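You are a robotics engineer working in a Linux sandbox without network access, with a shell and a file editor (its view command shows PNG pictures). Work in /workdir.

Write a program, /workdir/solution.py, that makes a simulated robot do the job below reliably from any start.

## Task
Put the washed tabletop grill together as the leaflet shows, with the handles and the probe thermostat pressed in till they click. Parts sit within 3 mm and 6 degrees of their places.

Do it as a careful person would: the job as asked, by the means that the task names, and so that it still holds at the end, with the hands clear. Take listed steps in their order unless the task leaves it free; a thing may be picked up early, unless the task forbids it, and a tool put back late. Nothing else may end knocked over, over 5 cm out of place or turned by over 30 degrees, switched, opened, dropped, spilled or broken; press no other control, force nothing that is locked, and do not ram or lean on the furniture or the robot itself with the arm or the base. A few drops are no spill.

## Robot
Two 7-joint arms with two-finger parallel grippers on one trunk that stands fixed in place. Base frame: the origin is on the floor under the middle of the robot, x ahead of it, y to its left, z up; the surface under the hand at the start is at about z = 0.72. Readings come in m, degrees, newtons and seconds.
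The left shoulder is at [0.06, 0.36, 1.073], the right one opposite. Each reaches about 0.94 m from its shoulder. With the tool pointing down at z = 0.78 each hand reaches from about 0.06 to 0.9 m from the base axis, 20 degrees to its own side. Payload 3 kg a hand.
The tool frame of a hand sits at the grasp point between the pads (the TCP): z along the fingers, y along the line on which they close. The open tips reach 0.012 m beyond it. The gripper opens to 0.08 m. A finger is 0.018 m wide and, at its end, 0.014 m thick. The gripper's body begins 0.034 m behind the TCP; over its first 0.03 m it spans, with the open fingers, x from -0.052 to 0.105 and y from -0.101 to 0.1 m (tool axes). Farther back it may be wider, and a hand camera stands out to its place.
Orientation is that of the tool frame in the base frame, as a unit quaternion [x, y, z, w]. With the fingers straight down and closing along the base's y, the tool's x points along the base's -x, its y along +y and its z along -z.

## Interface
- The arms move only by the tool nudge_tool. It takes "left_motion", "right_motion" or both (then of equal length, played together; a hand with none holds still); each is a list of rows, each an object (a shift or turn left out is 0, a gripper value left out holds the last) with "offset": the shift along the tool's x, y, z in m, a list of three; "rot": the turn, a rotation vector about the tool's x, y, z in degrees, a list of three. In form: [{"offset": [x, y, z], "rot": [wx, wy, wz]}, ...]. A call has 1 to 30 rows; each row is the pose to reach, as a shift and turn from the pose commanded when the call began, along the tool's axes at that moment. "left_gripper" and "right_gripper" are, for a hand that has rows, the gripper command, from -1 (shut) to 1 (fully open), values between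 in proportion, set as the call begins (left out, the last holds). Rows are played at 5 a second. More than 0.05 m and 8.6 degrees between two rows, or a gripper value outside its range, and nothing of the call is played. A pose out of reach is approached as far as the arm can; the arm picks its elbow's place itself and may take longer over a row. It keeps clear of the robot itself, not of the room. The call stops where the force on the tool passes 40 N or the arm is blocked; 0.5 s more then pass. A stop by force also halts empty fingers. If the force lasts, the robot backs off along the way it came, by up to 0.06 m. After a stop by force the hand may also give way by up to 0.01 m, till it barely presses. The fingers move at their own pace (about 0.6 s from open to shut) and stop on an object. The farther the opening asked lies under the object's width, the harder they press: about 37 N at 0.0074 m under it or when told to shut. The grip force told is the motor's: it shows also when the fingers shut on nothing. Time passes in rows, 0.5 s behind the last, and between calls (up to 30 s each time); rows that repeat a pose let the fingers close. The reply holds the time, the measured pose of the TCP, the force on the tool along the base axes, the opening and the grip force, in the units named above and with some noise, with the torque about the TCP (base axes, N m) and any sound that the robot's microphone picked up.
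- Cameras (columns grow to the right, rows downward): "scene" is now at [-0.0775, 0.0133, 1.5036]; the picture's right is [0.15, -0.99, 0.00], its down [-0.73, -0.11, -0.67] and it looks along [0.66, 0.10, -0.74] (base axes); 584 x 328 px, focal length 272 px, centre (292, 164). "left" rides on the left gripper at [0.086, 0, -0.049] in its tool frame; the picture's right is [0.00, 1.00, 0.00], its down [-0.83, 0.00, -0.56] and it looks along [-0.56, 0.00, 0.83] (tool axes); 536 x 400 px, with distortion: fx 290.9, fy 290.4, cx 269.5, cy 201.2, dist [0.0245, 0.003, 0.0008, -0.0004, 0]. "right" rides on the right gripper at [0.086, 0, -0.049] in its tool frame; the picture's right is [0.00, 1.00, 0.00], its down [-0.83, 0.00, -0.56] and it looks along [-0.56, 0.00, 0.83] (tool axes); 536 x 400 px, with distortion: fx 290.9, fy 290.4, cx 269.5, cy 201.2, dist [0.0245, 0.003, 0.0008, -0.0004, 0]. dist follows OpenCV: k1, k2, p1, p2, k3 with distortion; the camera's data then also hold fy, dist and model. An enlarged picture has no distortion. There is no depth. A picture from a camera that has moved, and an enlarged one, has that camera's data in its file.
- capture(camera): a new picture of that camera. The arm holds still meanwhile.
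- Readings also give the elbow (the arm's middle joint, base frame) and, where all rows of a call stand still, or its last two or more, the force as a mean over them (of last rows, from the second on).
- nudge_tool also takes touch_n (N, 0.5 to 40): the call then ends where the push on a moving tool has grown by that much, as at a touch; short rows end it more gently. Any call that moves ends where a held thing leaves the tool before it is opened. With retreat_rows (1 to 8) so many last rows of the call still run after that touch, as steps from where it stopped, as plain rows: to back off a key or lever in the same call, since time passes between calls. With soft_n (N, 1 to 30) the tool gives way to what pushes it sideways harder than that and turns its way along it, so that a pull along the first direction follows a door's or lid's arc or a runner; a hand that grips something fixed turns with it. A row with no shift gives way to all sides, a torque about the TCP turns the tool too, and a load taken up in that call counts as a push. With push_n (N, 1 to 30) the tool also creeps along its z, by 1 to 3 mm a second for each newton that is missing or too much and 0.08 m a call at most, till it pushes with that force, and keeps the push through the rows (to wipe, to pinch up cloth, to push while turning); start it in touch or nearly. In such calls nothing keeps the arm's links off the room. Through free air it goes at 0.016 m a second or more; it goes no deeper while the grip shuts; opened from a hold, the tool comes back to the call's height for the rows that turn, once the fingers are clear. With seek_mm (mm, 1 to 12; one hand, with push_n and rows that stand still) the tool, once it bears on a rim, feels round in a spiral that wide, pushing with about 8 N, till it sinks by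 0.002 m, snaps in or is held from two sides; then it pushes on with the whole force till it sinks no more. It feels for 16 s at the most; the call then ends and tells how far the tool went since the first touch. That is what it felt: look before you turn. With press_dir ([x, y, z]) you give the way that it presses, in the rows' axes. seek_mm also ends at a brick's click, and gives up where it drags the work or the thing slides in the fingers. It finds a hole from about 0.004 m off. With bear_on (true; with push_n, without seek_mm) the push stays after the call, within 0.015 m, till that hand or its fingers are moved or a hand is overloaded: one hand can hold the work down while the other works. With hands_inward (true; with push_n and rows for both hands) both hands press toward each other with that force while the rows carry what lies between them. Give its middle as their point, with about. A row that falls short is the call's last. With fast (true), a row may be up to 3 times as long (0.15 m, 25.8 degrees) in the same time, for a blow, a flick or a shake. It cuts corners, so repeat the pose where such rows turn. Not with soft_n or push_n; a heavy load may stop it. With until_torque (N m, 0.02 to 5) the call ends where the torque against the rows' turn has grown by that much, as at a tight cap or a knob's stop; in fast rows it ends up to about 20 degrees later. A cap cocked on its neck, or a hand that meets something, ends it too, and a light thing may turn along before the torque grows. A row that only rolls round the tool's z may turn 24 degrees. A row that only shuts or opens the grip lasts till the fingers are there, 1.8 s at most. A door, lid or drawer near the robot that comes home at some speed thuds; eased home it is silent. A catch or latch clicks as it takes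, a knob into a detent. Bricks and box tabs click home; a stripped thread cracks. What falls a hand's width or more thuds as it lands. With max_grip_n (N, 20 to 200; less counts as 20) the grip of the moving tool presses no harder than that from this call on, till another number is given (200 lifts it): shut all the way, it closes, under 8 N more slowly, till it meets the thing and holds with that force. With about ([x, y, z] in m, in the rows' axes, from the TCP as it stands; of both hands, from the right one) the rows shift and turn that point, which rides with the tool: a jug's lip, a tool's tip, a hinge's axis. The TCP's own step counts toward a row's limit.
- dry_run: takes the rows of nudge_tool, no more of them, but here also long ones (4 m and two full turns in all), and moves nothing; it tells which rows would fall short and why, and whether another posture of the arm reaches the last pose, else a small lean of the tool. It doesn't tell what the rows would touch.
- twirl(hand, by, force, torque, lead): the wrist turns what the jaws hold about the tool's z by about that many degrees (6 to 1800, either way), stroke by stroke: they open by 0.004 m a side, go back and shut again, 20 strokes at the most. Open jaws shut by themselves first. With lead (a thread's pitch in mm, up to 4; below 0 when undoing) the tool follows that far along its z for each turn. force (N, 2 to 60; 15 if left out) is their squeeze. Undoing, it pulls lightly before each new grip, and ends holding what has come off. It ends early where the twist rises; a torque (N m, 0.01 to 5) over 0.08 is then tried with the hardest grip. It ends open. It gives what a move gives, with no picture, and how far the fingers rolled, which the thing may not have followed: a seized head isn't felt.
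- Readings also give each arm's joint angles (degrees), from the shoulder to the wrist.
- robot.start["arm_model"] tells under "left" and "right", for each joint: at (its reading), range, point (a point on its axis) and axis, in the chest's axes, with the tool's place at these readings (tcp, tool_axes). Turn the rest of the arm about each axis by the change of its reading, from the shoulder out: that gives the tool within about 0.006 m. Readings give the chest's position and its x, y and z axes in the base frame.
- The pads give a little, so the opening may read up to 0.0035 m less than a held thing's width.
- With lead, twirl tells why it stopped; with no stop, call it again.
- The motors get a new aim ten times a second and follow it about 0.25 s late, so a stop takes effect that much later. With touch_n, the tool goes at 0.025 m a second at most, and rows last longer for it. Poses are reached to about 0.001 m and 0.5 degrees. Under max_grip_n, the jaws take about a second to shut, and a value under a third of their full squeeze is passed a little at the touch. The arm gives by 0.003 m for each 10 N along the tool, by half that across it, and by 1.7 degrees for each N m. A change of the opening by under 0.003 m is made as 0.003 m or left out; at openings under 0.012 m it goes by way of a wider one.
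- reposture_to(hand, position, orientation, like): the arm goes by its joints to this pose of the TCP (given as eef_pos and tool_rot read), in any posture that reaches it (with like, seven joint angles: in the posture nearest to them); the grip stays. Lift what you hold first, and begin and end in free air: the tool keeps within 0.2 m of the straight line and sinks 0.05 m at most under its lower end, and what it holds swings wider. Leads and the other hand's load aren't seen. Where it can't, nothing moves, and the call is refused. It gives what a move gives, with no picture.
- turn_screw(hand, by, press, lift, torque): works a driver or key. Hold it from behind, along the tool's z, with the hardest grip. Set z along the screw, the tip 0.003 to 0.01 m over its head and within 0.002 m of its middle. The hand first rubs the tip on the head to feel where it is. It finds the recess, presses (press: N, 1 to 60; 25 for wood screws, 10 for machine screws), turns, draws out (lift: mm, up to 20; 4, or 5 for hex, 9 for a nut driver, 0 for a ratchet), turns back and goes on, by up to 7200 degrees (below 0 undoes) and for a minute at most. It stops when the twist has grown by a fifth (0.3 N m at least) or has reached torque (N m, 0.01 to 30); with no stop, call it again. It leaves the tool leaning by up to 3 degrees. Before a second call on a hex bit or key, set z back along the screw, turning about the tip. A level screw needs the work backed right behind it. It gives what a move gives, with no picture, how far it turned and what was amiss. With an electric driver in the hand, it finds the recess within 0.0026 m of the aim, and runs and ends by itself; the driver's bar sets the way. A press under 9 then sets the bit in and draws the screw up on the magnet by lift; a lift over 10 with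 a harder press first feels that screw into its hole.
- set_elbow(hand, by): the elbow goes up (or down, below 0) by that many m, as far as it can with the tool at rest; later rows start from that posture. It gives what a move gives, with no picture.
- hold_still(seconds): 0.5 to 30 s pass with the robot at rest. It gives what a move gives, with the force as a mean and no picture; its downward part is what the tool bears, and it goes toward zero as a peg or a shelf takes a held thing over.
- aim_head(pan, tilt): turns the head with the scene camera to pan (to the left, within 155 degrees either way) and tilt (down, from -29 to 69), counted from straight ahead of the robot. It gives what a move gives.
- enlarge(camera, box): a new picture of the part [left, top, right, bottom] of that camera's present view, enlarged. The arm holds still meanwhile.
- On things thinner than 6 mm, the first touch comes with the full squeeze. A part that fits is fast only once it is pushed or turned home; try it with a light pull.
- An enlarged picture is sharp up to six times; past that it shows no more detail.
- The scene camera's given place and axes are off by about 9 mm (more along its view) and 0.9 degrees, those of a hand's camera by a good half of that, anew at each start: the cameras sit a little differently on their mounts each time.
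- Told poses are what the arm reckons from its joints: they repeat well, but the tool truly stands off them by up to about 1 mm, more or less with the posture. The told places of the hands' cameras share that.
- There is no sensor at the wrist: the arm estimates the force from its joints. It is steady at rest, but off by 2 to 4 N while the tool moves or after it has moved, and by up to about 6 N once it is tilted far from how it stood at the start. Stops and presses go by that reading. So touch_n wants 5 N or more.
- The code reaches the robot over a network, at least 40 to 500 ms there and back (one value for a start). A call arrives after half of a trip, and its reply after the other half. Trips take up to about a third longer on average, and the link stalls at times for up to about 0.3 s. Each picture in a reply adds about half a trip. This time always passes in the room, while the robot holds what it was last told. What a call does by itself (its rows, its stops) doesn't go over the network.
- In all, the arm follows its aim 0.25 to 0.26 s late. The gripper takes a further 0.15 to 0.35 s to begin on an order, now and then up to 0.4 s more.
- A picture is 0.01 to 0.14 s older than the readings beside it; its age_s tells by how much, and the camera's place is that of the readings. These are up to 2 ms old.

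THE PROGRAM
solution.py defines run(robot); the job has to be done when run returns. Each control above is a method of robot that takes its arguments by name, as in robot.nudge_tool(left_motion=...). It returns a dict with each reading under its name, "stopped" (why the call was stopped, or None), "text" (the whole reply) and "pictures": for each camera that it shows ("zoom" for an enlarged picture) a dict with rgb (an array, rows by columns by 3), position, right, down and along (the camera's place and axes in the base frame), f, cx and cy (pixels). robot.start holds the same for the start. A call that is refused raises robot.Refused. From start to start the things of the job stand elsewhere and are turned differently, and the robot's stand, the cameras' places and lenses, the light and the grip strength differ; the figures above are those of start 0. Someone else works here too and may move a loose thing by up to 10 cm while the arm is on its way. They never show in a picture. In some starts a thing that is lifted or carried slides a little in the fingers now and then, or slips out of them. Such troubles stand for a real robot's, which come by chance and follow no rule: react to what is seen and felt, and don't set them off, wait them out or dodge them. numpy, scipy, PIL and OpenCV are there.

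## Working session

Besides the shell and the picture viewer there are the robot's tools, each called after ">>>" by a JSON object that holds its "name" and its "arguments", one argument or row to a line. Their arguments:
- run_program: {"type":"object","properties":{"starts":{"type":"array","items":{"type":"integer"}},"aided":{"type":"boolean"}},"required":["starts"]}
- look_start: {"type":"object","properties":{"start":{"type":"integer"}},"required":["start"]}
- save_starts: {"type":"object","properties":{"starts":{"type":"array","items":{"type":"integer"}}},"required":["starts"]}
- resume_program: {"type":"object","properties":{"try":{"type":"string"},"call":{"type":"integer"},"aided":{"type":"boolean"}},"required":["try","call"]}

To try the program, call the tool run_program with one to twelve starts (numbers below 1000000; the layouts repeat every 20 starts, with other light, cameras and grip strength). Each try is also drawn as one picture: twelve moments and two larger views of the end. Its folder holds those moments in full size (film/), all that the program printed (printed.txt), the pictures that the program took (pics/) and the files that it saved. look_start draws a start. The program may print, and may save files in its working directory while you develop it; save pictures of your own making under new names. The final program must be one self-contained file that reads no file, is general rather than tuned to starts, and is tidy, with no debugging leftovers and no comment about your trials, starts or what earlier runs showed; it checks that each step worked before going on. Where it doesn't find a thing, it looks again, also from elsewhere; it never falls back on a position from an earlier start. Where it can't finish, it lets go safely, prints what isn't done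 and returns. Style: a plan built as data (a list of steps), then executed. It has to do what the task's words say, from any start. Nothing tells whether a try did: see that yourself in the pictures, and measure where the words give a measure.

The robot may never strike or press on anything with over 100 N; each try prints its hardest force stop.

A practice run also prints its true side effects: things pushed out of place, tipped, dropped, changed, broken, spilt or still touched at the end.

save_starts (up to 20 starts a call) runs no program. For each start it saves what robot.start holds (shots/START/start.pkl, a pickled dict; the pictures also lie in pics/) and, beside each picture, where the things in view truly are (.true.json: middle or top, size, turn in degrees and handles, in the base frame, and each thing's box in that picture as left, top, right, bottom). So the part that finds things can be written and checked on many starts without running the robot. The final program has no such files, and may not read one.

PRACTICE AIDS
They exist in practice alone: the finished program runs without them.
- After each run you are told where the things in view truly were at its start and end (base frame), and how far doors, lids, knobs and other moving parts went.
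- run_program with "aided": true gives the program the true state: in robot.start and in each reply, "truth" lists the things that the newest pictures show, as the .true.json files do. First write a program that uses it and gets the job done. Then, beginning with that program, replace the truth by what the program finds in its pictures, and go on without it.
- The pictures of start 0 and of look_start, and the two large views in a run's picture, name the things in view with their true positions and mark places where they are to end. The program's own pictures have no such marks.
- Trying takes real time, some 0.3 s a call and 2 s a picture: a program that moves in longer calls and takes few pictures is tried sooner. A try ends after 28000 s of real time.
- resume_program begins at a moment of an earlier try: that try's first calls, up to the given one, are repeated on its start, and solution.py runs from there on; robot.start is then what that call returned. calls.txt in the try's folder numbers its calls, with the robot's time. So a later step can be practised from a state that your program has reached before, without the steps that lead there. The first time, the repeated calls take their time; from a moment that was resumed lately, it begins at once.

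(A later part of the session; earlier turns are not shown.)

```bash
cd /workdir; cat src/a_head.py src/b_shape.py src/c_parts.py
```

```text
"""Assembles the tabletop grill shown on the leaflet.

Every part is known by its shape. The hand cameras find it on the table, measure it in the fingers and measure the
place where it belongs; the steps of the leaflet are the list PLAN at the end of this file.
Lengths are in metres and angles in degrees, except that shapes and their places are given in millimetres.
"""
import functools
import itertools
from dataclasses import dataclass, field

import cv2
import numpy as np
from scipy.ndimage import gaussian_filter1d
from scipy.spatial.transform import Rotation

MM = 0.001
X, Y, Z = np.eye(3)
OPEN = 80.0


class Trouble(Exception):
    """A step did not go as planned."""


# ---------------------------------------------------------------------------------------------------------- poses

def turn(x=0.0, y=0.0, z=0.0):
    """The pose of a pure turn, given as a rotation vector in degrees."""
    pose = np.eye(4)
    pose[:3, :3] = cv2.Rodrigues(np.radians([float(x), float(y), float(z)]))[0]
    return pose


def shift(x=0.0, y=0.0, z=0.0):
    pose = np.eye(4)
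    pose[:3, 3] = x, y, z
    return pose


def mm(x=0.0, y=0.0, z=0.0):
    return shift(x * MM, y * MM, z * MM)


def inv(pose):
    out = np.eye(4)
    out[:3, :3] = pose[:3, :3].T
    out[:3, 3] = -pose[:3, :3].T @ pose[:3, 3]
    return out


def apply(pose, points):
    return np.asarray(points) @ pose[:3, :3].T + pose[:3, 3]


def unit(v):
    return v / np.maximum(np.linalg.norm(v, axis=-1, keepdims=True), 1e-12)


def as_pose(step):
    """The pose for six numbers: a shift and a rotation vector in radians."""
    return shift(*step[:3]) @ turn(*np.degrees(step[3:6]))


def as_step(pose):
    return np.r_[pose[:3, 3], Rotation.from_matrix(pose[:3, :3]).as_rotvec()]


def apart(a, b):
    """The distance and the angle between two poses."""
    step = as_step(inv(a) @ b)
    return np.linalg.norm(step[:3]), np.degrees(np.linalg.norm(step[3:]))


def heading(pose):
    return np.degrees(np.arctan2(pose[1, 0], pose[0, 0]))


def lean(pose):
    return np.degrees(np.arccos(np.clip(abs(pose[2, 2]), 0, 1)))


def spread(x, y, z, roll, pitch, yaw):
    """How far a pose may be off, from millimetres and degrees."""
    return np.r_[np.array([x, y, z]) * MM, np.radians([roll, pitch, yaw])]


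DOWN = turn(y=180)


# --------------------------------------------------------------------------------------------------------- shapes

class Shape:
    """A rigid thing as points along its edges, and convex solids that hide what lies behind them.

    An edge with a radius stands for a round rod or a rounded corner, of which only the outline shows. An edge may
    have a side that is known to be the brighter one.
    """
    SIDES = 10

    def __init__(self, spacing=2.5):
        self.spacing = spacing
        self.edges = []
        self.planes = np.zeros((0, self.SIDES, 4))
        self.corners = []

    def add(self, points, tangents, radius=0.0, faces=((0, 0, 0), (0, 0, 0)), bright=(0, 0, 0), glare=0, mark=0):
        rows = np.zeros((len(points), 18))
        rows[:, 0:3], rows[:, 3:6], rows[:, 6] = points * MM, tangents, radius * MM
        rows[:, 7:13], rows[:, 13:16], rows[:, 16], rows[:, 17] = np.ravel(faces), bright, glare, mark
        self.edges = np.vstack([self.edges, rows]) if len(self.edges) else rows

    def line(self, a, b, **look):
        a, b = np.array(a, float), np.array(b, float)
        length = np.linalg.norm(b - a)
        count = max(int(length / self.spacing + 0.37), min(3, int(length + 0.37)), 1)
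        self.add(a + np.outer((np.arange(count) + 0.5) / count, b - a), unit(b - a), **look)

    def loop(self, corners, inside=0, **look):
        """A closed flat outline; inside is 1 where it encloses something brighter and -1 for something darker."""
        corners = np.array(corners, float)
        for a, b in zip(corners, np.roll(corners, -1, 0)):
            inward, along = corners.mean(0) - a, unit(b - a)
            self.line(a, b, bright=inside * unit(inward - along * (inward @ along)), **look)

    def rectangle(self, xs, ys, z, **look):
        self.loop([(xs[0], ys[0], z), (xs[1], ys[0], z), (xs[1], ys[1], z), (xs[0], ys[1], z)], **look)

    def circle(self, centre, size, axis=Z, inside=0, **look):
        u = unit(np.cross(axis, Y))
        v = np.cross(axis, u)
        count = max(12, int(np.pi * size / self.spacing + 0.37))
        angle = np.arange(count)[:, None] * 2 * np.pi / count
        outward = np.cos(angle) * u + np.sin(angle) * v
        self.add(np.array(centre) + outward * size / 2, np.cross(axis, outward), bright=-inside * outward, **look)

    def prism(self, outline, depth):
        """A solid: a flat convex outline swept along the vector depth."""
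        outline, depth = np.array(outline, float) * MM, np.array(depth, float) * MM
        corners = np.vstack([outline, outline + depth])
        normals = unit(np.vstack([np.cross(np.roll(outline, -1, 0) - outline, depth), -depth, depth]))
        anchors = np.vstack([outline, outline[0], outline[0] + depth])
        normals *= np.sign(np.sum(normals * (anchors - corners.mean(0)), 1, keepdims=True))
        planes = np.c_[normals, np.sum(normals * anchors, 1)]
        self.planes = np.concatenate([self.planes, planes[np.arange(self.SIDES) % len(planes)][None]])
        self.corners.append(corners)

    def block(self, xs, ys, zs):
        self.prism([(xs[0], ys[0], zs[0]), (xs[1], ys[0], zs[0]), (xs[1], ys[1], zs[0]), (xs[0], ys[1], zs[0])],
                   (0, 0, zs[1] - zs[0]))

    def rod(self, a, b, size, **look):
        a, b = np.array(a, float), np.array(b, float)
        along = unit(b - a)
        u = unit(np.cross(along, X if abs(along[0]) < 0.9 else Y))
        angle = np.arange(8)[:, None] * np.pi / 4
        self.prism(a + size / 2 * (np.cos(angle) * u + np.sin(angle) * np.cross(along, u)), b - a)
        self.line(a, b, radius=size / 2, **look)

    def box(self, xs, ys, zs, rounding=0.0, **look):
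        """A solid box with its twelve edges."""
        self.block(*[(low + 0.3 * rounding, high - 0.3 * rounding) for low, high in (xs, ys, zs)])
        inner = np.array([xs, ys, zs], float) + (rounding, -rounding)
        for axis, i, j in itertools.product(range(3), range(2), range(2)):
            u, v = (axis + 1) % 3, (axis + 2) % 3
            ends = np.zeros((2, 3))
            ends[:, axis], ends[:, u], ends[:, v] = inner[axis], inner[u, i], inner[v, j]
            faces = np.eye(3)[u] * (2 * i - 1), np.eye(3)[v] * (2 * j - 1)
            self.line(*ends, radius=rounding, faces=faces, **look)

    def outline(self, eye):
        """The edges as they face an eye in the shape's frame: points, tangents, brighter sides and marks."""
        e = self.edges
        sharp = e[e[:, 6] == 0]
        parts = [np.c_[sharp[:, 0:6], sharp[:, 13:16], sharp[:, 17]]]
        e = e[e[:, 6] > 0]
        ray = eye - e[:, 0:3]
        ray -= e[:, 3:6] * np.sum(ray * e[:, 3:6], 1, keepdims=True)
        sine = np.minimum(e[:, 6:7] / np.maximum(np.linalg.norm(ray, axis=1, keepdims=True), 1e-9), 1)
        for side in (1, -1):
            outward = side * np.cross(e[:, 3:6], unit(ray)) * np.sqrt(1 - sine ** 2) + unit(ray) * sine
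            shows = (np.sum(outward * e[:, 7:10], 1) >= 0) & (np.sum(outward * e[:, 10:13], 1) >= 0)
            rows = np.c_[e[:, 0:3] + outward * e[:, 6:7], e[:, 3:6], -outward * e[:, 16:17], e[:, 17]]
            parts.append(rows[shows])
        rows = np.vstack(parts)
        return rows[:, 0:3], rows[:, 3:6], rows[:, 6:9], rows[:, 9]

    def hides(self, eye, points, margin):
        """Which of the points, given in the shape's frame, are hidden from the eye by the solids grown by margin."""
        if not len(self.planes) or not len(points):
            return np.zeros(len(points), bool)
        normals = self.planes[..., :3]
        room = (self.planes[..., 3] + margin - normals @ eye)[..., None]
        rate = normals @ (points - eye).T
        rate[np.abs(rate) < 1e-12] = 1e-12
        at = room / rate
        enters = np.where(rate < 0, at, 0).max(1)
        leaves = np.where(rate > 0, at, 1).min(1)
        return (enters < leaves).any(0)

    def depth(self, points):
        """How deep each point, given in the shape's frame, lies in the solids; below zero outside of them."""
        return (self.planes[..., 3:] - self.planes[..., :3] @ points.T).min(1).max(0)


def housing_shape():
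    s = Shape(3)
    s.rectangle((-78, 78), (-118, 118), 62)
    s.rectangle((-78, 78), (-118, 118), 38.2)
    s.rectangle((84.85, 93.15), (-121.5, 121.5), 62, inside=-1)
    s.rectangle((-97, -81), (-16, 16), 62, inside=-1)
    s.loop([(-100, -39, 9.4), (-100, 39, 9.4), (-100, 39, 34.1), (-100, -39, 34.1)])
    s.block((-80, 80), (-120, 120), (4, 38))
    for side in (1, -1):
        s.line((-93, 140 * side, 62), (93, 140 * side, 62))
        s.line((100 * side, -133, 62), (100 * side, 133, 62))
        s.block((-96, 96), sorted((118 * side, 140 * side)), (4, 62))
        s.block(sorted((78 * side, 100 * side)), (-136, 136), (4, 62))
        s.rectangle((-66.5, 76.5), (124.85 * side, 133.15 * side), 62, inside=-1)
        s.block((-48, 48), sorted((140 * side, 164 * side)), (38, 50))
        s.line((-48, 164 * side, 50), (48, 164 * side, 50))
        s.rod((12 * side, -74, 38), (12 * side, -74, 50), 6)
        s.circle((12 * side, -74, 53), 3.2)
        for end in (1, -1):
            s.line((48 * end, 140 * side, 50), (48 * end, 164 * side, 50))
            s.circle((34 * end, 153 * side, 50), 8.5, inside=-1)
            s.rod((55 * end, 95 * side, 38), (55 * end, 95 * side, 52), 8)
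            s.circle((55 * end, 95 * side, 55), 4.8)
    return s


def chute_shape():
    s = Shape(1.5)
    s.block((-9, 9), (-20, 20), (24, 26))
    s.block((-5.1, 5.1), (-13, 13), (0, 24))
    s.rectangle((-9, 9), (-20, 20), 26, inside=1)
    s.rectangle((-5.3, 5.3), (-16.3, 16.3), 26, inside=-1)
    s.rectangle((-9, 9), (-20, 20), 24)
    s.rectangle((-5.1, 5.1), (-13, 13), 0)
    for i, j in itertools.product((1, -1), repeat=2):
        s.line((5.1 * i, 13 * j, 0), (7 * i, 15 * j, 24))
    return s


def reflector_shape():
    s = Shape(3)
    s.block((-70, 70), (-110, 110), (0, 1.3))
    s.box((-1.5, 1.5), (-20, 20), (1.3, 19))
    s.rectangle((-70, 70), (-110, 110), 11)
    s.rectangle((-68, 68), (-108, 108), 11)
    s.rectangle((-70, 70), (-110, 110), 0)
    for side in (1, -1):
        s.block(sorted((70 * side, 68 * side)), (-110, 110), (0, 11))
        s.block((-70, 70), sorted((110 * side, 108 * side)), (0, 11))
        s.circle((12 * side, -74, 1.3), 9.2, mark=1)
        for end in (1, -1):
            s.circle((55 * side, 95 * end, 1.3), 10.8)
    return s


def insulator_shape():
    s = Shape(1.5)
    s.rod((0, 0, 0), (0, 0, 26), 18)
    for z in (0, 26):
        s.circle((0, 0, z), 18, inside=z > 0)
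        s.circle((0, 0, z), 9, inside=-1)
    return s


def element_shape():
    s = Shape(2)
    s.box((-22, 22), (-12, 12), (0, 22))
    s.box((-11.5, 11.5), (143, 155), (0, 12))
    s.rod((-22, 151, 15), (22, 151, 15), 6.5, glare=-1)
    for side in (1, -1):
        s.circle((12 * side, 0, 22), 7.6, inside=-1)
        s.rod((12 * side, 12, 15), (12 * side, 21, 15), 6.5, glare=-1)
        s.rod((16 * side, 28, 15), (28 * side, 39, 15), 6.5, glare=-1)
        s.rod((32.4 * side, 48, 15), (32.4 * side, 141, 15), 6.5, glare=-1)
    return s


def plate_shape():
    s = Shape(3)
    s.block((-79.5, 81), (-120, 120), (10, 14))
    s.box((77, 81), (-120, 120), (10, 26))
    s.loop([(-72, 0, 14), (-50.7, 12.3, 14), (-50.7, -12.3, 14)], inside=1, mark=1)
    for side in (1, -1):
        s.box((-81, -77), sorted((12 * side, 120 * side)), (10, 26))
        s.box((-77, 77), sorted((116 * side, 120 * side)), (10, 26))
    return s


def handle_shape():
    s = Shape(2)
    s.box((-43, 43), (-8, 8), (34, 46), rounding=2.5, glare=-1)
    for side in (1, -1):
        s.rod((34 * side, 0, 12), (34 * side, 0, 34), 14, glare=-1)
        s.circle((34 * side, 0, 12), 14, inside=-1)
    return s


def side_guard_shape():
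    s = Shape(2)
    s.prism([(-70, -1, 0), (70, -1, 0), (70, -1, 62), (-15, -1, 62), (-70, -1, 30)], (0, 2, 0))
    s.box((1, 13), (-1, 1), (62, 70), mark=1)
    s.box((63, 70), (-1, 1), (62, 70), mark=1)
    for y in (1, -1):
        for a, b in (((70, 20), (70, 62)), ((63, 62), (13, 62)), ((1, 62), (-15, 62)), ((-15, 62), (-70, 30)),
                     ((-70, 30), (-70, 20))):
            s.line((a[0], y, a[1]), (b[0], y, b[1]))
    return s


def back_guard_shape():
    s = Shape(2.5)
    s.block((-120, 120), (-1, 1), (0, 70))
    for y in (1, -1):
        s.line((-120, y, 70), (120, y, 70))
        for x in (120, -120):
            s.line((x, y, 20), (x, y, 70), mark=1)
    return s


def warmer_shape():
    s = Shape(3)
    s.block((-23, 23), (-139, 139), (10, 11.5))
    for side in (1, -1):
        s.box(sorted((23 * side, 21.5 * side)), (-139, 139), (10, 20))
        s.box((-23, 23), sorted((139 * side, 137.5 * side)), (0, 11.5), mark=1)
    return s


def thermostat_shape():
    s = Shape(2)
    s.box((-60, 0), (-20, 20), (0, 28), rounding=4, glare=-1)
    s.rod((0, 0, 16), (33, 0, 16), 5)
    s.rod((-36, 0, 28), (-36, 0, 34), 30.5)
    s.circle((-36, 0, 34.5), 30, inside=1, mark=1)
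    return s


def cup_shape():
    s = Shape(2)
    s.block((-27, 49.6), (-35.7, 35.7), (1, 20.5))
    s.box((-31, -27.2), (-44, 44), (0, 26), rounding=1, glare=-1)
    s.box((-51.5, -29), (-11, 11), (13, 22), rounding=3, glare=-1, mark=1)
    s.line((50.9, -30, 20.5), (50.9, 30, 20.5), radius=0.5, faces=(X, Z), glare=-1)
    s.line((48.4, -30, 2.5), (48.4, 30, 2.5), radius=2, faces=(X, -Z), glare=-1)
    for side in (1, -1):
        s.line((-20, 37 * side, 20.5), (44, 37 * side, 20.5), radius=0.5, faces=(side * Y, Z), glare=-1)
        s.line((-20, 34.5 * side, 2.5), (44, 34.5 * side, 2.5), radius=2, faces=(side * Y, -Z), glare=-1)
        s.line((45.4, 31.5 * side, 3), (45.4, 31.5 * side, 20), radius=6, faces=(side * Y, X), glare=-1)
    return s


def finger_shape(gap):
    """Both fingers in the tool's frame, at an opening in millimetres."""
    s = Shape(3)
    for side in (1, -1):
        near = gap / 2
        s.box((-9, 9), sorted((near * side, (near + 14) * side)), (-7, 12))
        s.prism([(-10.5, (near + y) * side, z) for y, z in ((1, -7), (15, -7), (28, -34), (6, -34))], (21, 0, 0))
    return s


def pad_shape():
    """The outline of the black pads of the open hand, as its own camera sees them."""
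    s = Shape(1)
    for side in (1, -1):
        near, far = (OPEN / 2 + 2.5) * side, (OPEN / 2 + 8.28) * side
        s.line((9.46, near, 8.52), (9.46, far - 0.7 * side, 8.52), bright=Z)
        s.line((9.46, far, 7.5), (9.46, far, -5.27), bright=side * Y)
        s.line((8.5, far, -5.27), (-9.46, far, -5.27), bright=side * Y)
        s.line((-9.46, near, -5.27), (-9.46, far - side, -5.27), bright=-X)
    return s


HOUSING, PADS = housing_shape(), pad_shape()
```

```bash
cd /workdir; cat src/d_vision.py src/e_arm.py
```

```text
# --------------------------------------------------------------------------------------------------------- vision

class View:
    """A picture without distortion. Its camera's told pose is mended by the shared array mount."""

    def __init__(self, picture, mount=None, blockers=()):
        self.rgb = np.ascontiguousarray(picture["rgb"])
        self.smooth = cv2.GaussianBlur(self.rgb.astype(np.float32), (0, 0), 0.7)
        self.focal = picture["f"]
        self.centre = np.array([picture["cx"], picture["cy"]]) - 0.5
        self.size = np.array(self.rgb.shape[1::-1])
        u, _, v = np.linalg.svd(np.c_[picture["right"], picture["down"], picture["along"]])
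        self.told = shift(*picture["position"])
        self.told[:3, :3] = u @ v
        self.mount = np.eye(4) if mount is None else mount
        self.blockers = list(blockers)
        grain = cv2.Sobel(self.smooth, cv2.CV_32F, 1, 0, scale=1 / 8)
        self.grain = max(float(np.percentile(np.linalg.norm(grain[::3, ::3], axis=2), 30)), 0.3)

    @property
    def pose(self):
        return self.told @ self.mount

    def project(self, points):
        local = apply(inv(self.pose), points)
        return self.focal * local[..., :2] / np.maximum(local[..., 2:], 1e-3) + self.centre

    def shows(self, points, border=4, others=()):
        """Which points lie in the picture and are hidden by nothing that is known."""
        pixels = self.project(points)
        seen = np.all((pixels > border) & (pixels < self.size - 1 - border), -1)
        for shape, pose in self.blockers + list(others):
            back = inv(pose)
            seen[seen] = ~shape.hides(apply(back, self.pose[:3, 3]), apply(back, points[seen]), 0.4 * MM)
        return seen

    def sample(self, pixels, image=None):
        pixels = pixels.astype(np.float32)
        image = self.smooth if image is None else image
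        return cv2.remap(image, pixels[..., 0], pixels[..., 1], cv2.INTER_LINEAR, borderMode=cv2.BORDER_REPLICATE)

    def colours(self, points):
        return self.sample(self.project(np.reshape(points, (1, -1, 3))))[0]

    def ground(self, pixels, height):
        """Where the rays through the pixels meet a level plane."""
        pixels = np.atleast_2d(pixels)
        rays = np.c_[(pixels - self.centre) / self.focal, np.ones(len(pixels))] @ self.pose[:3, :3].T
        return self.pose[:3, 3] + rays * ((height - self.pose[2, 3]) / np.minimum(rays[:, 2:], -0.05))


class Edges:
    """The edges of a shape that a view should show, and the picture's contrast across each of them."""
    STEP = 0.5

    def __init__(self, view, shape, pose, reach, others=()):
        to_camera = inv(view.pose) @ pose
        eye = inv(to_camera)[:3, 3]
        points, tangents, bright, marks = shape.outline(eye)
        seen = np.linalg.norm(np.cross(unit(points - eye), tangents), axis=1) > 0.25
        seen[seen] = view.shows(apply(pose, points[seen]), others=others)
        seen[seen] = ~shape.hides(eye, points[seen], -0.12 * MM)
        self.index, self.count = np.flatnonzero(seen), int(seen.sum())
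        points, tangents, bright, self.marks = points[seen], tangents[seen], bright[seen], marks[seen]
        self.pixels = view.project(apply(pose, points))
        along = unit(view.project(apply(pose, points + tangents * 1e-4)) - self.pixels)
        self.normals = along[:, ::-1] * (-1, 1)
        local = apply(to_camera, points)
        pull = np.c_[self.normals, -np.sum(self.normals * local[:, :2], 1) / local[:, 2]] * view.focal / local[:, 2:]
        self.by_camera = -np.c_[pull, np.cross(local, pull)]
        pull = pull @ to_camera[:3, :3]
        self.by_pose = np.c_[pull, np.cross(points, pull)]
        self.polarity = np.sign(np.round(np.sum(pull * bright, 1), 6))
        self.floor = 1.2 * view.grain + 0.8
        self.offsets = np.arange(-int(reach / self.STEP) - 1, int(reach / self.STEP) + 2) * self.STEP
        self.contrast = np.zeros((self.count, len(self.offsets)))
        if self.count:
            across = np.r_[self.offsets - self.STEP, self.offsets[-2:] + self.STEP]
            line = self.pixels[:, None] + across[:, None] * self.normals[:, None]
            colour = sum(view.sample(line + k * along[:, None]) for k in (-1.5, 0, 1.5)) / 3
            change = (colour[:, 2:] - colour[:, :-2]) / (2 * self.STEP)
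            self.contrast = np.linalg.norm(change, axis=2)
            self.contrast[change.sum(2) * self.polarity[:, None] < 0] = 0

    def response(self):
        return self.contrast ** 2 / (self.contrast ** 2 + (2.5 * self.floor) ** 2)

    def nearest(self, width):
        """For each edge point the offset of the best edge near it, in pixels, and how clear that edge is."""
        c = self.contrast
        peaks = (c[:, 1:-1] >= c[:, :-2]) & (c[:, 1:-1] > c[:, 2:]) & (c[:, 1:-1] > self.floor)
        merit = peaks * np.sqrt(c[:, 1:-1]) * np.exp(-0.5 * (self.offsets[1:-1] / width) ** 2)
        rows, best = np.arange(self.count), merit.argmax(1) + 1
        left, top, right = (c[rows, best + k] for k in (-1, 0, 1))
        part = np.clip(0.5 * (left - right) / np.minimum(left - 2 * top + right, -1e-6), -0.5, 0.5)
        return self.offsets[best] + part * self.STEP, peaks.any(1) * self.response()[rows, best]

    def weigh(self, width):
        """Offsets, and weights for them that fade where an edge lies farther off than width."""
        offsets, clear = self.nearest(width)
        return offsets, clear / (1 + (2 * offsets / width) ** 2) ** 2


@dataclass
class Fit:
    pose: np.ndarray
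    score: float
    count: int
    marked: float
    doubt: np.ndarray


def coarse_fit(shape, pose, views, doubt, others):
    """The pose within the doubt at which the edges meet the most contrast."""
    rng = np.random.default_rng(0)
    probes = [Edges(view, shape, pose, 0, others) for view in views]
    reaches = [min(2.5 * np.percentile(np.linalg.norm(e.by_pose * doubt, axis=1), 90) + 3, 70) if e.count else 0
               for e in probes]
    if max(reaches) < 5:
        return pose
    found = [Edges(view, shape, pose, max(reaches), others) for view in views]
    response = np.vstack([e.response() for e in found])
    slopes = np.vstack([e.by_pose for e in found]) * doubt / Edges.STEP
    keep = np.linspace(0, len(response) - 1, min(len(response), 400)).astype(int)
    response, slopes = response[keep], slopes[keep]
    response -= gaussian_filter1d(response, 12, axis=1, mode="nearest") * 0.7
    middle, rows = response.shape[1] // 2, np.arange(len(response))
    steps = np.vstack([np.zeros(6), rng.normal(size=(3000, 6)) * 1.1])
    for blur, scatter in zip(np.geomspace(max(max(reaches) / 8, 1.2), 1.2, 5), np.geomspace(0.4, 0.04, 5)):
        blurred = gaussian_filter1d(response, blur, axis=1, mode="nearest")
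        at = np.clip(np.rint(steps @ slopes.T).astype(int) + middle, 0, 2 * middle)
        merit = blurred[rows, at].mean(1) * (1 - 0.004 * np.sum(steps ** 2, 1))
        best = steps[np.argsort(-merit)[:25]]
        steps = np.vstack([best, np.repeat(best, 40, 0) + rng.normal(size=(1000, 6)) * scatter])
    return pose @ as_pose(best[0] * doubt)


def fit(shape, pose, views, doubt, others=()):
    """Fits a shape's edges to the views, beginning at a pose that may be off by the doubt along its own axes."""
    start = pose
    pose = coarse_fit(shape, pose, views, doubt, others)
    for width in (3.0, 2.0, 1.5, 1.2, 1.0, 1.0):
        matrix = np.diag(1 / doubt ** 2)
        vector = -as_step(inv(start) @ pose) / doubt ** 2
        hits, marks = [], []
        for view in views:
            edges = Edges(view, shape, pose, 2 * width + 0.5, others)
            offsets, weights = edges.weigh(width)
            matrix += edges.by_pose.T @ (edges.by_pose * weights[:, None])
            vector += edges.by_pose.T @ (weights * offsets)
            hits.append(edges.nearest(width)[1] * np.exp(-(offsets / 1.3) ** 4))
            marks.append(edges.marks > 0)
        pose = pose @ as_pose(np.linalg.solve(matrix, vector))
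    hits, marks = np.concatenate(hits), np.concatenate(marks)
    return Fit(pose, hits.sum() / max(len(hits), 10), len(hits), hits[marks].sum() / max(marks.sum(), 5),
               np.sqrt(np.diag(np.linalg.inv(matrix))))


def edge_maps(view, plane, step):
    """For the picture laid flat on a grid of points: how well edges answer in 24 directions, by their sign or not."""
    pixels = view.project(plane)
    inside = np.all((pixels > 2) & (pixels < view.size - 3), -1)
    fine = step * view.focal / np.linalg.norm(view.pose[:3, 3] - plane.mean((0, 1)))
    flat = view.sample(pixels, cv2.GaussianBlur(view.smooth, (0, 0), max(0.45 * fine, 0.3)))
    dx, dy = (cv2.Sobel(flat, cv2.CV_32F, k, 1 - k, scale=1 / 8) for k in (1, 0))
    power = np.sum(dx * dx + dy * dy, 2) + (2.0 + 1.5 * view.grain) ** 2
    double = inside * np.sum(dx * dx - dy * dy, 2) / power, inside * np.sum(2 * dx * dy, 2) / power
    dx, dy = dx.sum(2), dy.sum(2)

    @functools.cache
    def answer(signed, sector):
        angle = sector * np.pi / 12
        edge = np.maximum(double[0] * np.cos(2 * angle) + double[1] * np.sin(2 * angle), 0).astype(np.float32)
        if signed:
            edge *= dx * np.cos(angle) + dy * np.sin(angle) > 0
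        return cv2.GaussianBlur(edge, (0, 0), 0.8) - 0.7 * cv2.blur(edge, (13, 13))
    return answer


def search(view, shape, rest, centre, radius, grid, sweep=360.0, keep=5):
    """Candidates for a shape's pose, found by sliding the edges that show from above over the picture laid flat.

    rest is the shape's pose on its support. It is turned about the upright through the sweep, in degrees, and moved
    within the radius round the centre; grid is the step in millimetres.
    """
    points, tangents, bright, _ = shape.outline(apply(inv(rest), Z))
    eyes = [apply(inv(rest), (x, y, 1)) for x, y in itertools.product((0.2, -0.2), repeat=2)]
    used = sum(shape.hides(eye, points, -0.12 * MM) for eye in eyes) <= 1
    points, tangents, bright = apply(rest, points), tangents @ rest[:3, :3].T, bright @ rest[:3, :3].T
    used = np.flatnonzero(used & (abs(tangents[:, 2]) < 0.7))
    used = used[np.linspace(0, len(used) - 1, min(len(used), 130)).astype(int)]
    points, tangents, bright = points[used], tangents[used], bright[used]
    signed = np.linalg.norm(bright[:, :2], axis=1) > 0.3
    facing = np.where(signed, np.arctan2(bright[:, 1], bright[:, 0]), np.arctan2(tangents[:, 0], -tangents[:, 1]))

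    step, extent = grid * MM, np.linalg.norm(points[:, :2], axis=1).max()
    inner, margin = int(radius / step), int(extent / step) + 2
    axis = np.arange(-inner - margin, inner + margin + 1) * step
    plane = np.stack([*np.meshgrid(axis, axis), np.zeros((len(axis),) * 2)], -1) + centre
    levels = np.rint((points[:, 2].max() - points[:, 2]) / (3.5 * step)).astype(int)
    maps = {level: edge_maps(view, plane + Z * points[levels == level, 2].mean(), step) for level in set(levels)}

    size, turns = 2 * inner + 1, int(np.radians(sweep) * extent / (1.6 * step)) + 1
    best, best_yaw = np.full((size, size), -1, np.float32), np.zeros((size, size))
    for yaw in ((np.arange(turns) + 0.5) / turns - 0.5) * sweep:
        offsets = np.rint(apply(turn(z=yaw), points)[:, :2] / step).astype(int) + margin
        sectors = np.rint((facing + np.radians(yaw)) * 12 / np.pi).astype(int) % np.where(signed, 24, 12)
        total = np.zeros((size, size), np.float32)
        for (i, j), level, sign, sector in zip(offsets, levels, signed, sectors):
            total += maps[level](sign, sector)[j:j + size, i:i + size]
        best_yaw[total > best] = yaw
        np.maximum(best, total, out=best)
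    rows, columns = np.nonzero((best == cv2.dilate(best, np.ones((7, 7)))) & (best > 0))
    order = np.argsort(-best[rows, columns])[:keep]
    return [shift(*centre) @ shift((i - inner) * step, (j - inner) * step) @ turn(z=best_yaw[j, i]) @ rest
            for j, i in zip(rows[order], columns[order])]


def sight_pads(view):
    """Shifts a hand camera's mount so that the pads appear where they are; returns the share of edges that agree."""
    starts = [view.tool @ mm(*offset) for offset in itertools.product((-7, 0, 7), repeat=3)]
    best = max((fit(PADS, start, [view], spread(3, 3, 3, 0.1, 0.1, 0.2)) for start in starts), key=lambda f: f.score)
    view.mount[:] = inv(view.told) @ view.tool @ inv(best.pose) @ view.pose
    return best.score


def calibrate(pad_view, shape, pose, doubt, views, sightings):
    """Finds how a camera truly sits on its hand, from a view of the pads and views of one standing shape.

    sightings are the shape's poses as each view alone gives them. The views' shared mount is changed in place.
    Returns the shape's pose, a factor for the focal length and the least share of edges that agree in a view.
    """
    mount, start, factor = pad_view.mount, pose, 1.0
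    told = [view.told for view in (pad_view, *views)]
    for view, sighting in zip(views, sightings):
        view.told = pose @ inv(sighting) @ view.told
    views = [pad_view, *views]
    allowed = np.r_[doubt, spread(6, 6, 8, 1, 1, 1), 0.005, spread(0.1, 0.1, 0.1, 0.15, 0.15, 0.15),
                    np.tile(spread(0.6, 0.6, 0.6, 0.08, 0.08, 0.08), len(sightings))]
    for width in (3.0, 3.0, 2.0, 2.0, 1.5, 1.2, 1.0, 1.0):
        state = np.concatenate([as_step(inv(start) @ pose), as_step(mount), [factor - 1]]
                               + [as_step(inv(first) @ view.told) for first, view in zip(told, views)])
        matrix, vector, agree = np.diag(allowed ** -2), -state / allowed ** 2, []
        for i, view in enumerate(views):
            edges = Edges(view, shape, pose, 2 * width + 0.5) if i else Edges(view, PADS, view.tool, 2 * width + 0.5)
            offsets, weights = edges.weigh(width)
            slopes = np.zeros((edges.count, len(allowed)))
            slopes[:, 0:6] = edges.by_pose * (i > 0)
            slopes[:, 6:12] = slopes[:, 13 + 6 * i:19 + 6 * i] = edges.by_camera
            slopes[:, 12] = np.sum((edges.pixels - view.centre) * edges.normals, 1)
            matrix += 4 * slopes.T @ (slopes * weights[:, None])
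            vector += 4 * slopes.T @ (weights * offsets)
            agree.append(np.mean(weights > 0.2))
        step = np.linalg.solve(matrix, vector)
        pose, mount[:], factor = pose @ as_pose(step[0:6]), mount @ as_pose(step[6:12]), factor * (1 + step[12])
        for i, view in enumerate(views):
            view.told = view.told @ as_pose(step[13 + 6 * i:19 + 6 * i])
            view.focal *= 1 + step[12]
    strays = max(apart(first, view.told)[0] for first, view in zip(told, views))
    return pose, factor, min(agree) if strays < 3 * MM else 0.0


# ----------------------------------------------------------------------------------------------------------- arms

class Arm:
    """One arm with its hand and camera. Moves are given as poses of the tool in the base frame."""
    ROW_SHIFT, ROW_TURN = 0.045, 8.0

    def __init__(self, robot, name):
        self.robot, self.name = robot, name
        self.side = 1 if name == "left" else -1
        self.reply = robot.start
        model = robot.start["arm_model"][name]
        chest = shift(*robot.start["chest position"])
        chest[:3, :3] = np.array(robot.start["chest axes"]).T
        tool = shift(*model["tcp"])
        tool[:3, :3] = Rotation.from_matrix(np.array(model["tool_axes"]).T).as_matrix()
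        self.rest_tool = chest @ tool
        self.rest_angles = np.array(model["at"])
        self.points = apply(chest, model["point"])
        self.axes = unit(np.array(model["axis"])) @ chest[:3, :3].T
        self.limits = np.array(model["range"])
        self.camera = inv(self.rest_tool) @ View(robot.start["pictures"][name]).told
        picture = robot.start["pictures"][name]
        self.frame = np.array(picture["rgb"].shape[1::-1])
        self.lens = picture["f"], np.array([picture["cx"], picture["cy"]])
        self.mount = np.eye(4)
        self.focal_scale = 1.0
        self.gap = OPEN
        self.load = None

    # kinematics

    def forward(self, angles):
        """The tool's pose, and the points and axes of the joints."""
        moved, points, axes = np.eye(4), np.zeros((7, 3)), np.zeros((7, 3))
        for i, change in enumerate(np.radians(angles - self.rest_angles)):
            points[i], axes[i] = moved[:3, :3] @ self.points[i] + moved[:3, 3], moved[:3, :3] @ self.axes[i]
            joint = np.eye(4)
            joint[:3, :3] = cv2.Rodrigues(self.axes[i] * change)[0]
            joint[:3, 3] = self.points[i] - joint[:3, :3] @ self.points[i]
            moved = moved @ joint
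        return moved @ self.rest_tool, points, axes

    def solve(self, pose):
        """The joint angles that reach a pose with the elbow straight up, or None."""
        towards = pose[:3, 3] - 0.2 * pose[:3, 2] - self.points[0]
        if np.linalg.norm(towards) > 0.83:
            return None
        swing = np.degrees(np.arctan2(towards[1], towards[0])) * self.axes[0, 2]
        angles = np.array([swing, 20.0, 0.0, 110.0, 0.0, 50.0, 0.0])
        reached, _, axes = self.forward(angles)
        rest = Rotation.from_matrix(pose[:3, :3] @ reached[:3, :3].T).as_quat()
        angles[6] = np.degrees(2 * np.arctan2(rest[:3] @ axes[6], rest[3]))
        free = [0, 1, 3, 4, 5, 6]
        for _ in range(30):
            reached, points, axes = self.forward(angles)
            error = np.r_[pose[:3, 3] - reached[:3, 3], cv2.Rodrigues(pose[:3, :3] @ reached[:3, :3].T)[0].ravel()]
            if np.linalg.norm(error) < 2e-4:
                middle = self.limits[6].mean()
                angles[6] = (angles[6] - middle + 180) % 360 - 180 + middle
                return angles
            slopes = np.c_[np.cross(axes, reached[:3, 3] - points), axes].T[:, free]
            step = np.degrees(slopes.T @ np.linalg.solve(slopes @ slopes.T + 1e-5 * np.eye(6), error))
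            angles[free] += step * min(1, 30 / np.abs(step).max())
            angles[3] = max(angles[3], 29.0)
        return None

    def strain(self, pose):
        """How awkward a pose is: near zero where it is easy, infinite where it is not to be used."""
        angles = self.solve(pose)
        if angles is None:
            return np.inf
        room = np.minimum(angles - self.limits[:, 0], self.limits[:, 1] - angles)
        margins = np.array([room.min() - 6, (angles[3] - 38) * 0.8, angles[5] - 12, 75 - abs(angles[4])])
        return np.inf if margins.min() < 0 else float(np.sum((np.maximum(25 - margins, 0) / 12) ** 2))

    # readings

    @property
    def pose(self):
        pose = shift(*self.reply[self.name + "_eef_pos"])
        pose[:3, :3] = Rotation.from_quat(self.reply[self.name + "_tool_rot"]).as_matrix()
        return pose

    @property
    def angles(self):
        return np.array(self.reply[self.name + "_joint angles"])

    @property
    def force(self):
        return np.array(self.reply[self.name + "_wrist_force"])

    @property
    def opening(self):
        return self.reply[self.name + "_finger_gap"] / MM

    # moves

    def rows(self, poses):
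        back = inv(self.pose)
        steps = [as_step(back @ pose) for pose in poses]
        return [{"offset": step[:3].tolist(), "rot": np.degrees(step[3:]).tolist()} for step in steps]

    def play(self, poses, gap=None, **options):
        """Plays one call of rows; returns why it was stopped, if it was."""
        options[self.name + "_motion"] = self.rows(poses)
        if gap is not None:
            options[self.name + "_gripper"] = float(np.clip(2 * gap / OPEN - 1, -1, 1))
            self.gap = gap
        self.reply = self.robot.nudge_tool(**options)
        return self.reply["stopped"]

    def pace(self, path, speed=1.0):
        """Rows along a list of poses, which begin and end gently."""
        path = [self.pose] + list(path)
        steps = [as_step(inv(a) @ b) for a, b in zip(path, path[1:])]
        sizes = [max(np.linalg.norm(s[:3]) / self.ROW_SHIFT, np.degrees(np.linalg.norm(s[3:])) / self.ROW_TURN, 1e-6)
                 for s in steps]
        marks = np.r_[0, np.cumsum(sizes)] / speed
        count = int(np.ceil(marks[-1] + 1))
        strides = np.ones(count)
        strides[[0, -1]] = 0.5
        poses = []
        for at in np.cumsum(strides) / strides.sum() * marks[-1]:
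            i = min(np.searchsorted(marks, at, "right") - 1, len(steps) - 1)
            poses.append(path[i] @ as_pose(steps[i] * (at - marks[i]) / (marks[i + 1] - marks[i])))
        return poses

    def go(self, *path, speed=1.0, gap=None, rest=1, **options):
        """Moves along straight pieces through the poses; returns why it was stopped, if it was."""
        poses = self.pace(path, speed) + [path[-1]] * rest
        while poses:
            count = len(poses) if len(poses) <= 30 and self.short_turn(poses) else 20
            part, poses = poses[:count], poses[count:]
            stopped = self.play(part, gap, **options)
            if stopped:
                return stopped
            distance, angle = apart(self.pose, part[-1])
            if poses and (distance > 0.004 or angle > 0.5):
                if distance > 0.02 or angle > 5:
                    return "fell short"
                poses.insert(0, part[-1])
        return None

    def short_turn(self, poses):
        return max(apart(self.pose, pose)[1] for pose in poses) < 170

    def settle(self, pose, within=0.25 * MM):
        """Takes out what is left between the tool and a pose."""
        for _ in range(3):
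            distance, angle = apart(self.pose, pose)
            if distance < within and angle < 0.2:
                break
            self.go(pose, speed=0.3)

    def route(self, pose, height):
        """A path to a pose by way of a height, on which the wrist turns the way that its joints allow."""
        start, goal = self.solve(self.pose), self.solve(pose)
        if goal is None:
            raise Trouble("a pose is out of the %s arm's reach" % self.name)
        start = self.angles if start is None else start
        a, b = self.pose[:3, 3], pose[:3, 3]
        a, b = np.r_[a[:2], max(a[2], height)], np.r_[b[:2], max(b[2], height)]
        first, last = (inv(self.forward(angles)[0]) @ end for angles, end in ((start, self.pose), (goal, pose)))
        path = []
        for share in np.linspace(0, 1, 9):
            between = self.forward(start + (goal - start) * share)[0]
            between = between @ as_pose(as_step(first) * (1 - share) + as_step(last) * share)
            between[:3, 3] = a + (b - a) * share
            path.append(between)
        return path + [pose]

    def raise_elbow(self):
        """Brings the elbow back up if it has swung to a side."""
        angles = self.solve(self.pose)
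        if angles is None:
            return
        if np.linalg.norm(self.forward(angles)[1][3] - self.forward(self.angles)[1][3]) > 0.06:
            self.reply = self.robot.set_elbow(hand=self.name, by=0.2)

    # pictures

    def eye(self, pose):
        return pose @ self.camera @ self.mount

    def viewpoint(self, target, bearing, slant, distance, roll=0.0):
        """The tool pose from which the camera looks at a target, along a bearing and a slant from straight down."""
        eye = shift(*target) @ turn(z=bearing) @ turn(y=-slant) @ turn(z=90) @ turn(x=180) @ turn(z=roll)
        return eye @ shift(z=-distance) @ inv(self.camera @ self.mount)

    def picture(self, points=None, most=4.0):
        """An enlarged picture that takes in the points, or the camera's whole view."""
        low, high = np.zeros(2), self.frame.astype(float)
        if points is not None:
            local = apply(inv(self.eye(self.pose)), points)
            pixels = np.clip(self.lens[0] * local[:, :2] / np.maximum(local[:, 2:], 0.02) + self.lens[1], low, high)
            size = self.frame * np.clip(np.max((np.ptp(pixels, axis=0) + 16) / self.frame), 1 / most, 1)
            low = np.clip((pixels.min(0) + pixels.max(0) - size) / 2, 0, self.frame - size)
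            high = low + size
        box = [int(round(v)) for v in (*low, *high)]
        view = View(self.robot.enlarge(camera=self.name, box=box)["pictures"]["zoom"], self.mount)
        view.focal *= self.focal_scale
        view.tool = view.told @ inv(self.camera)
        return view
```

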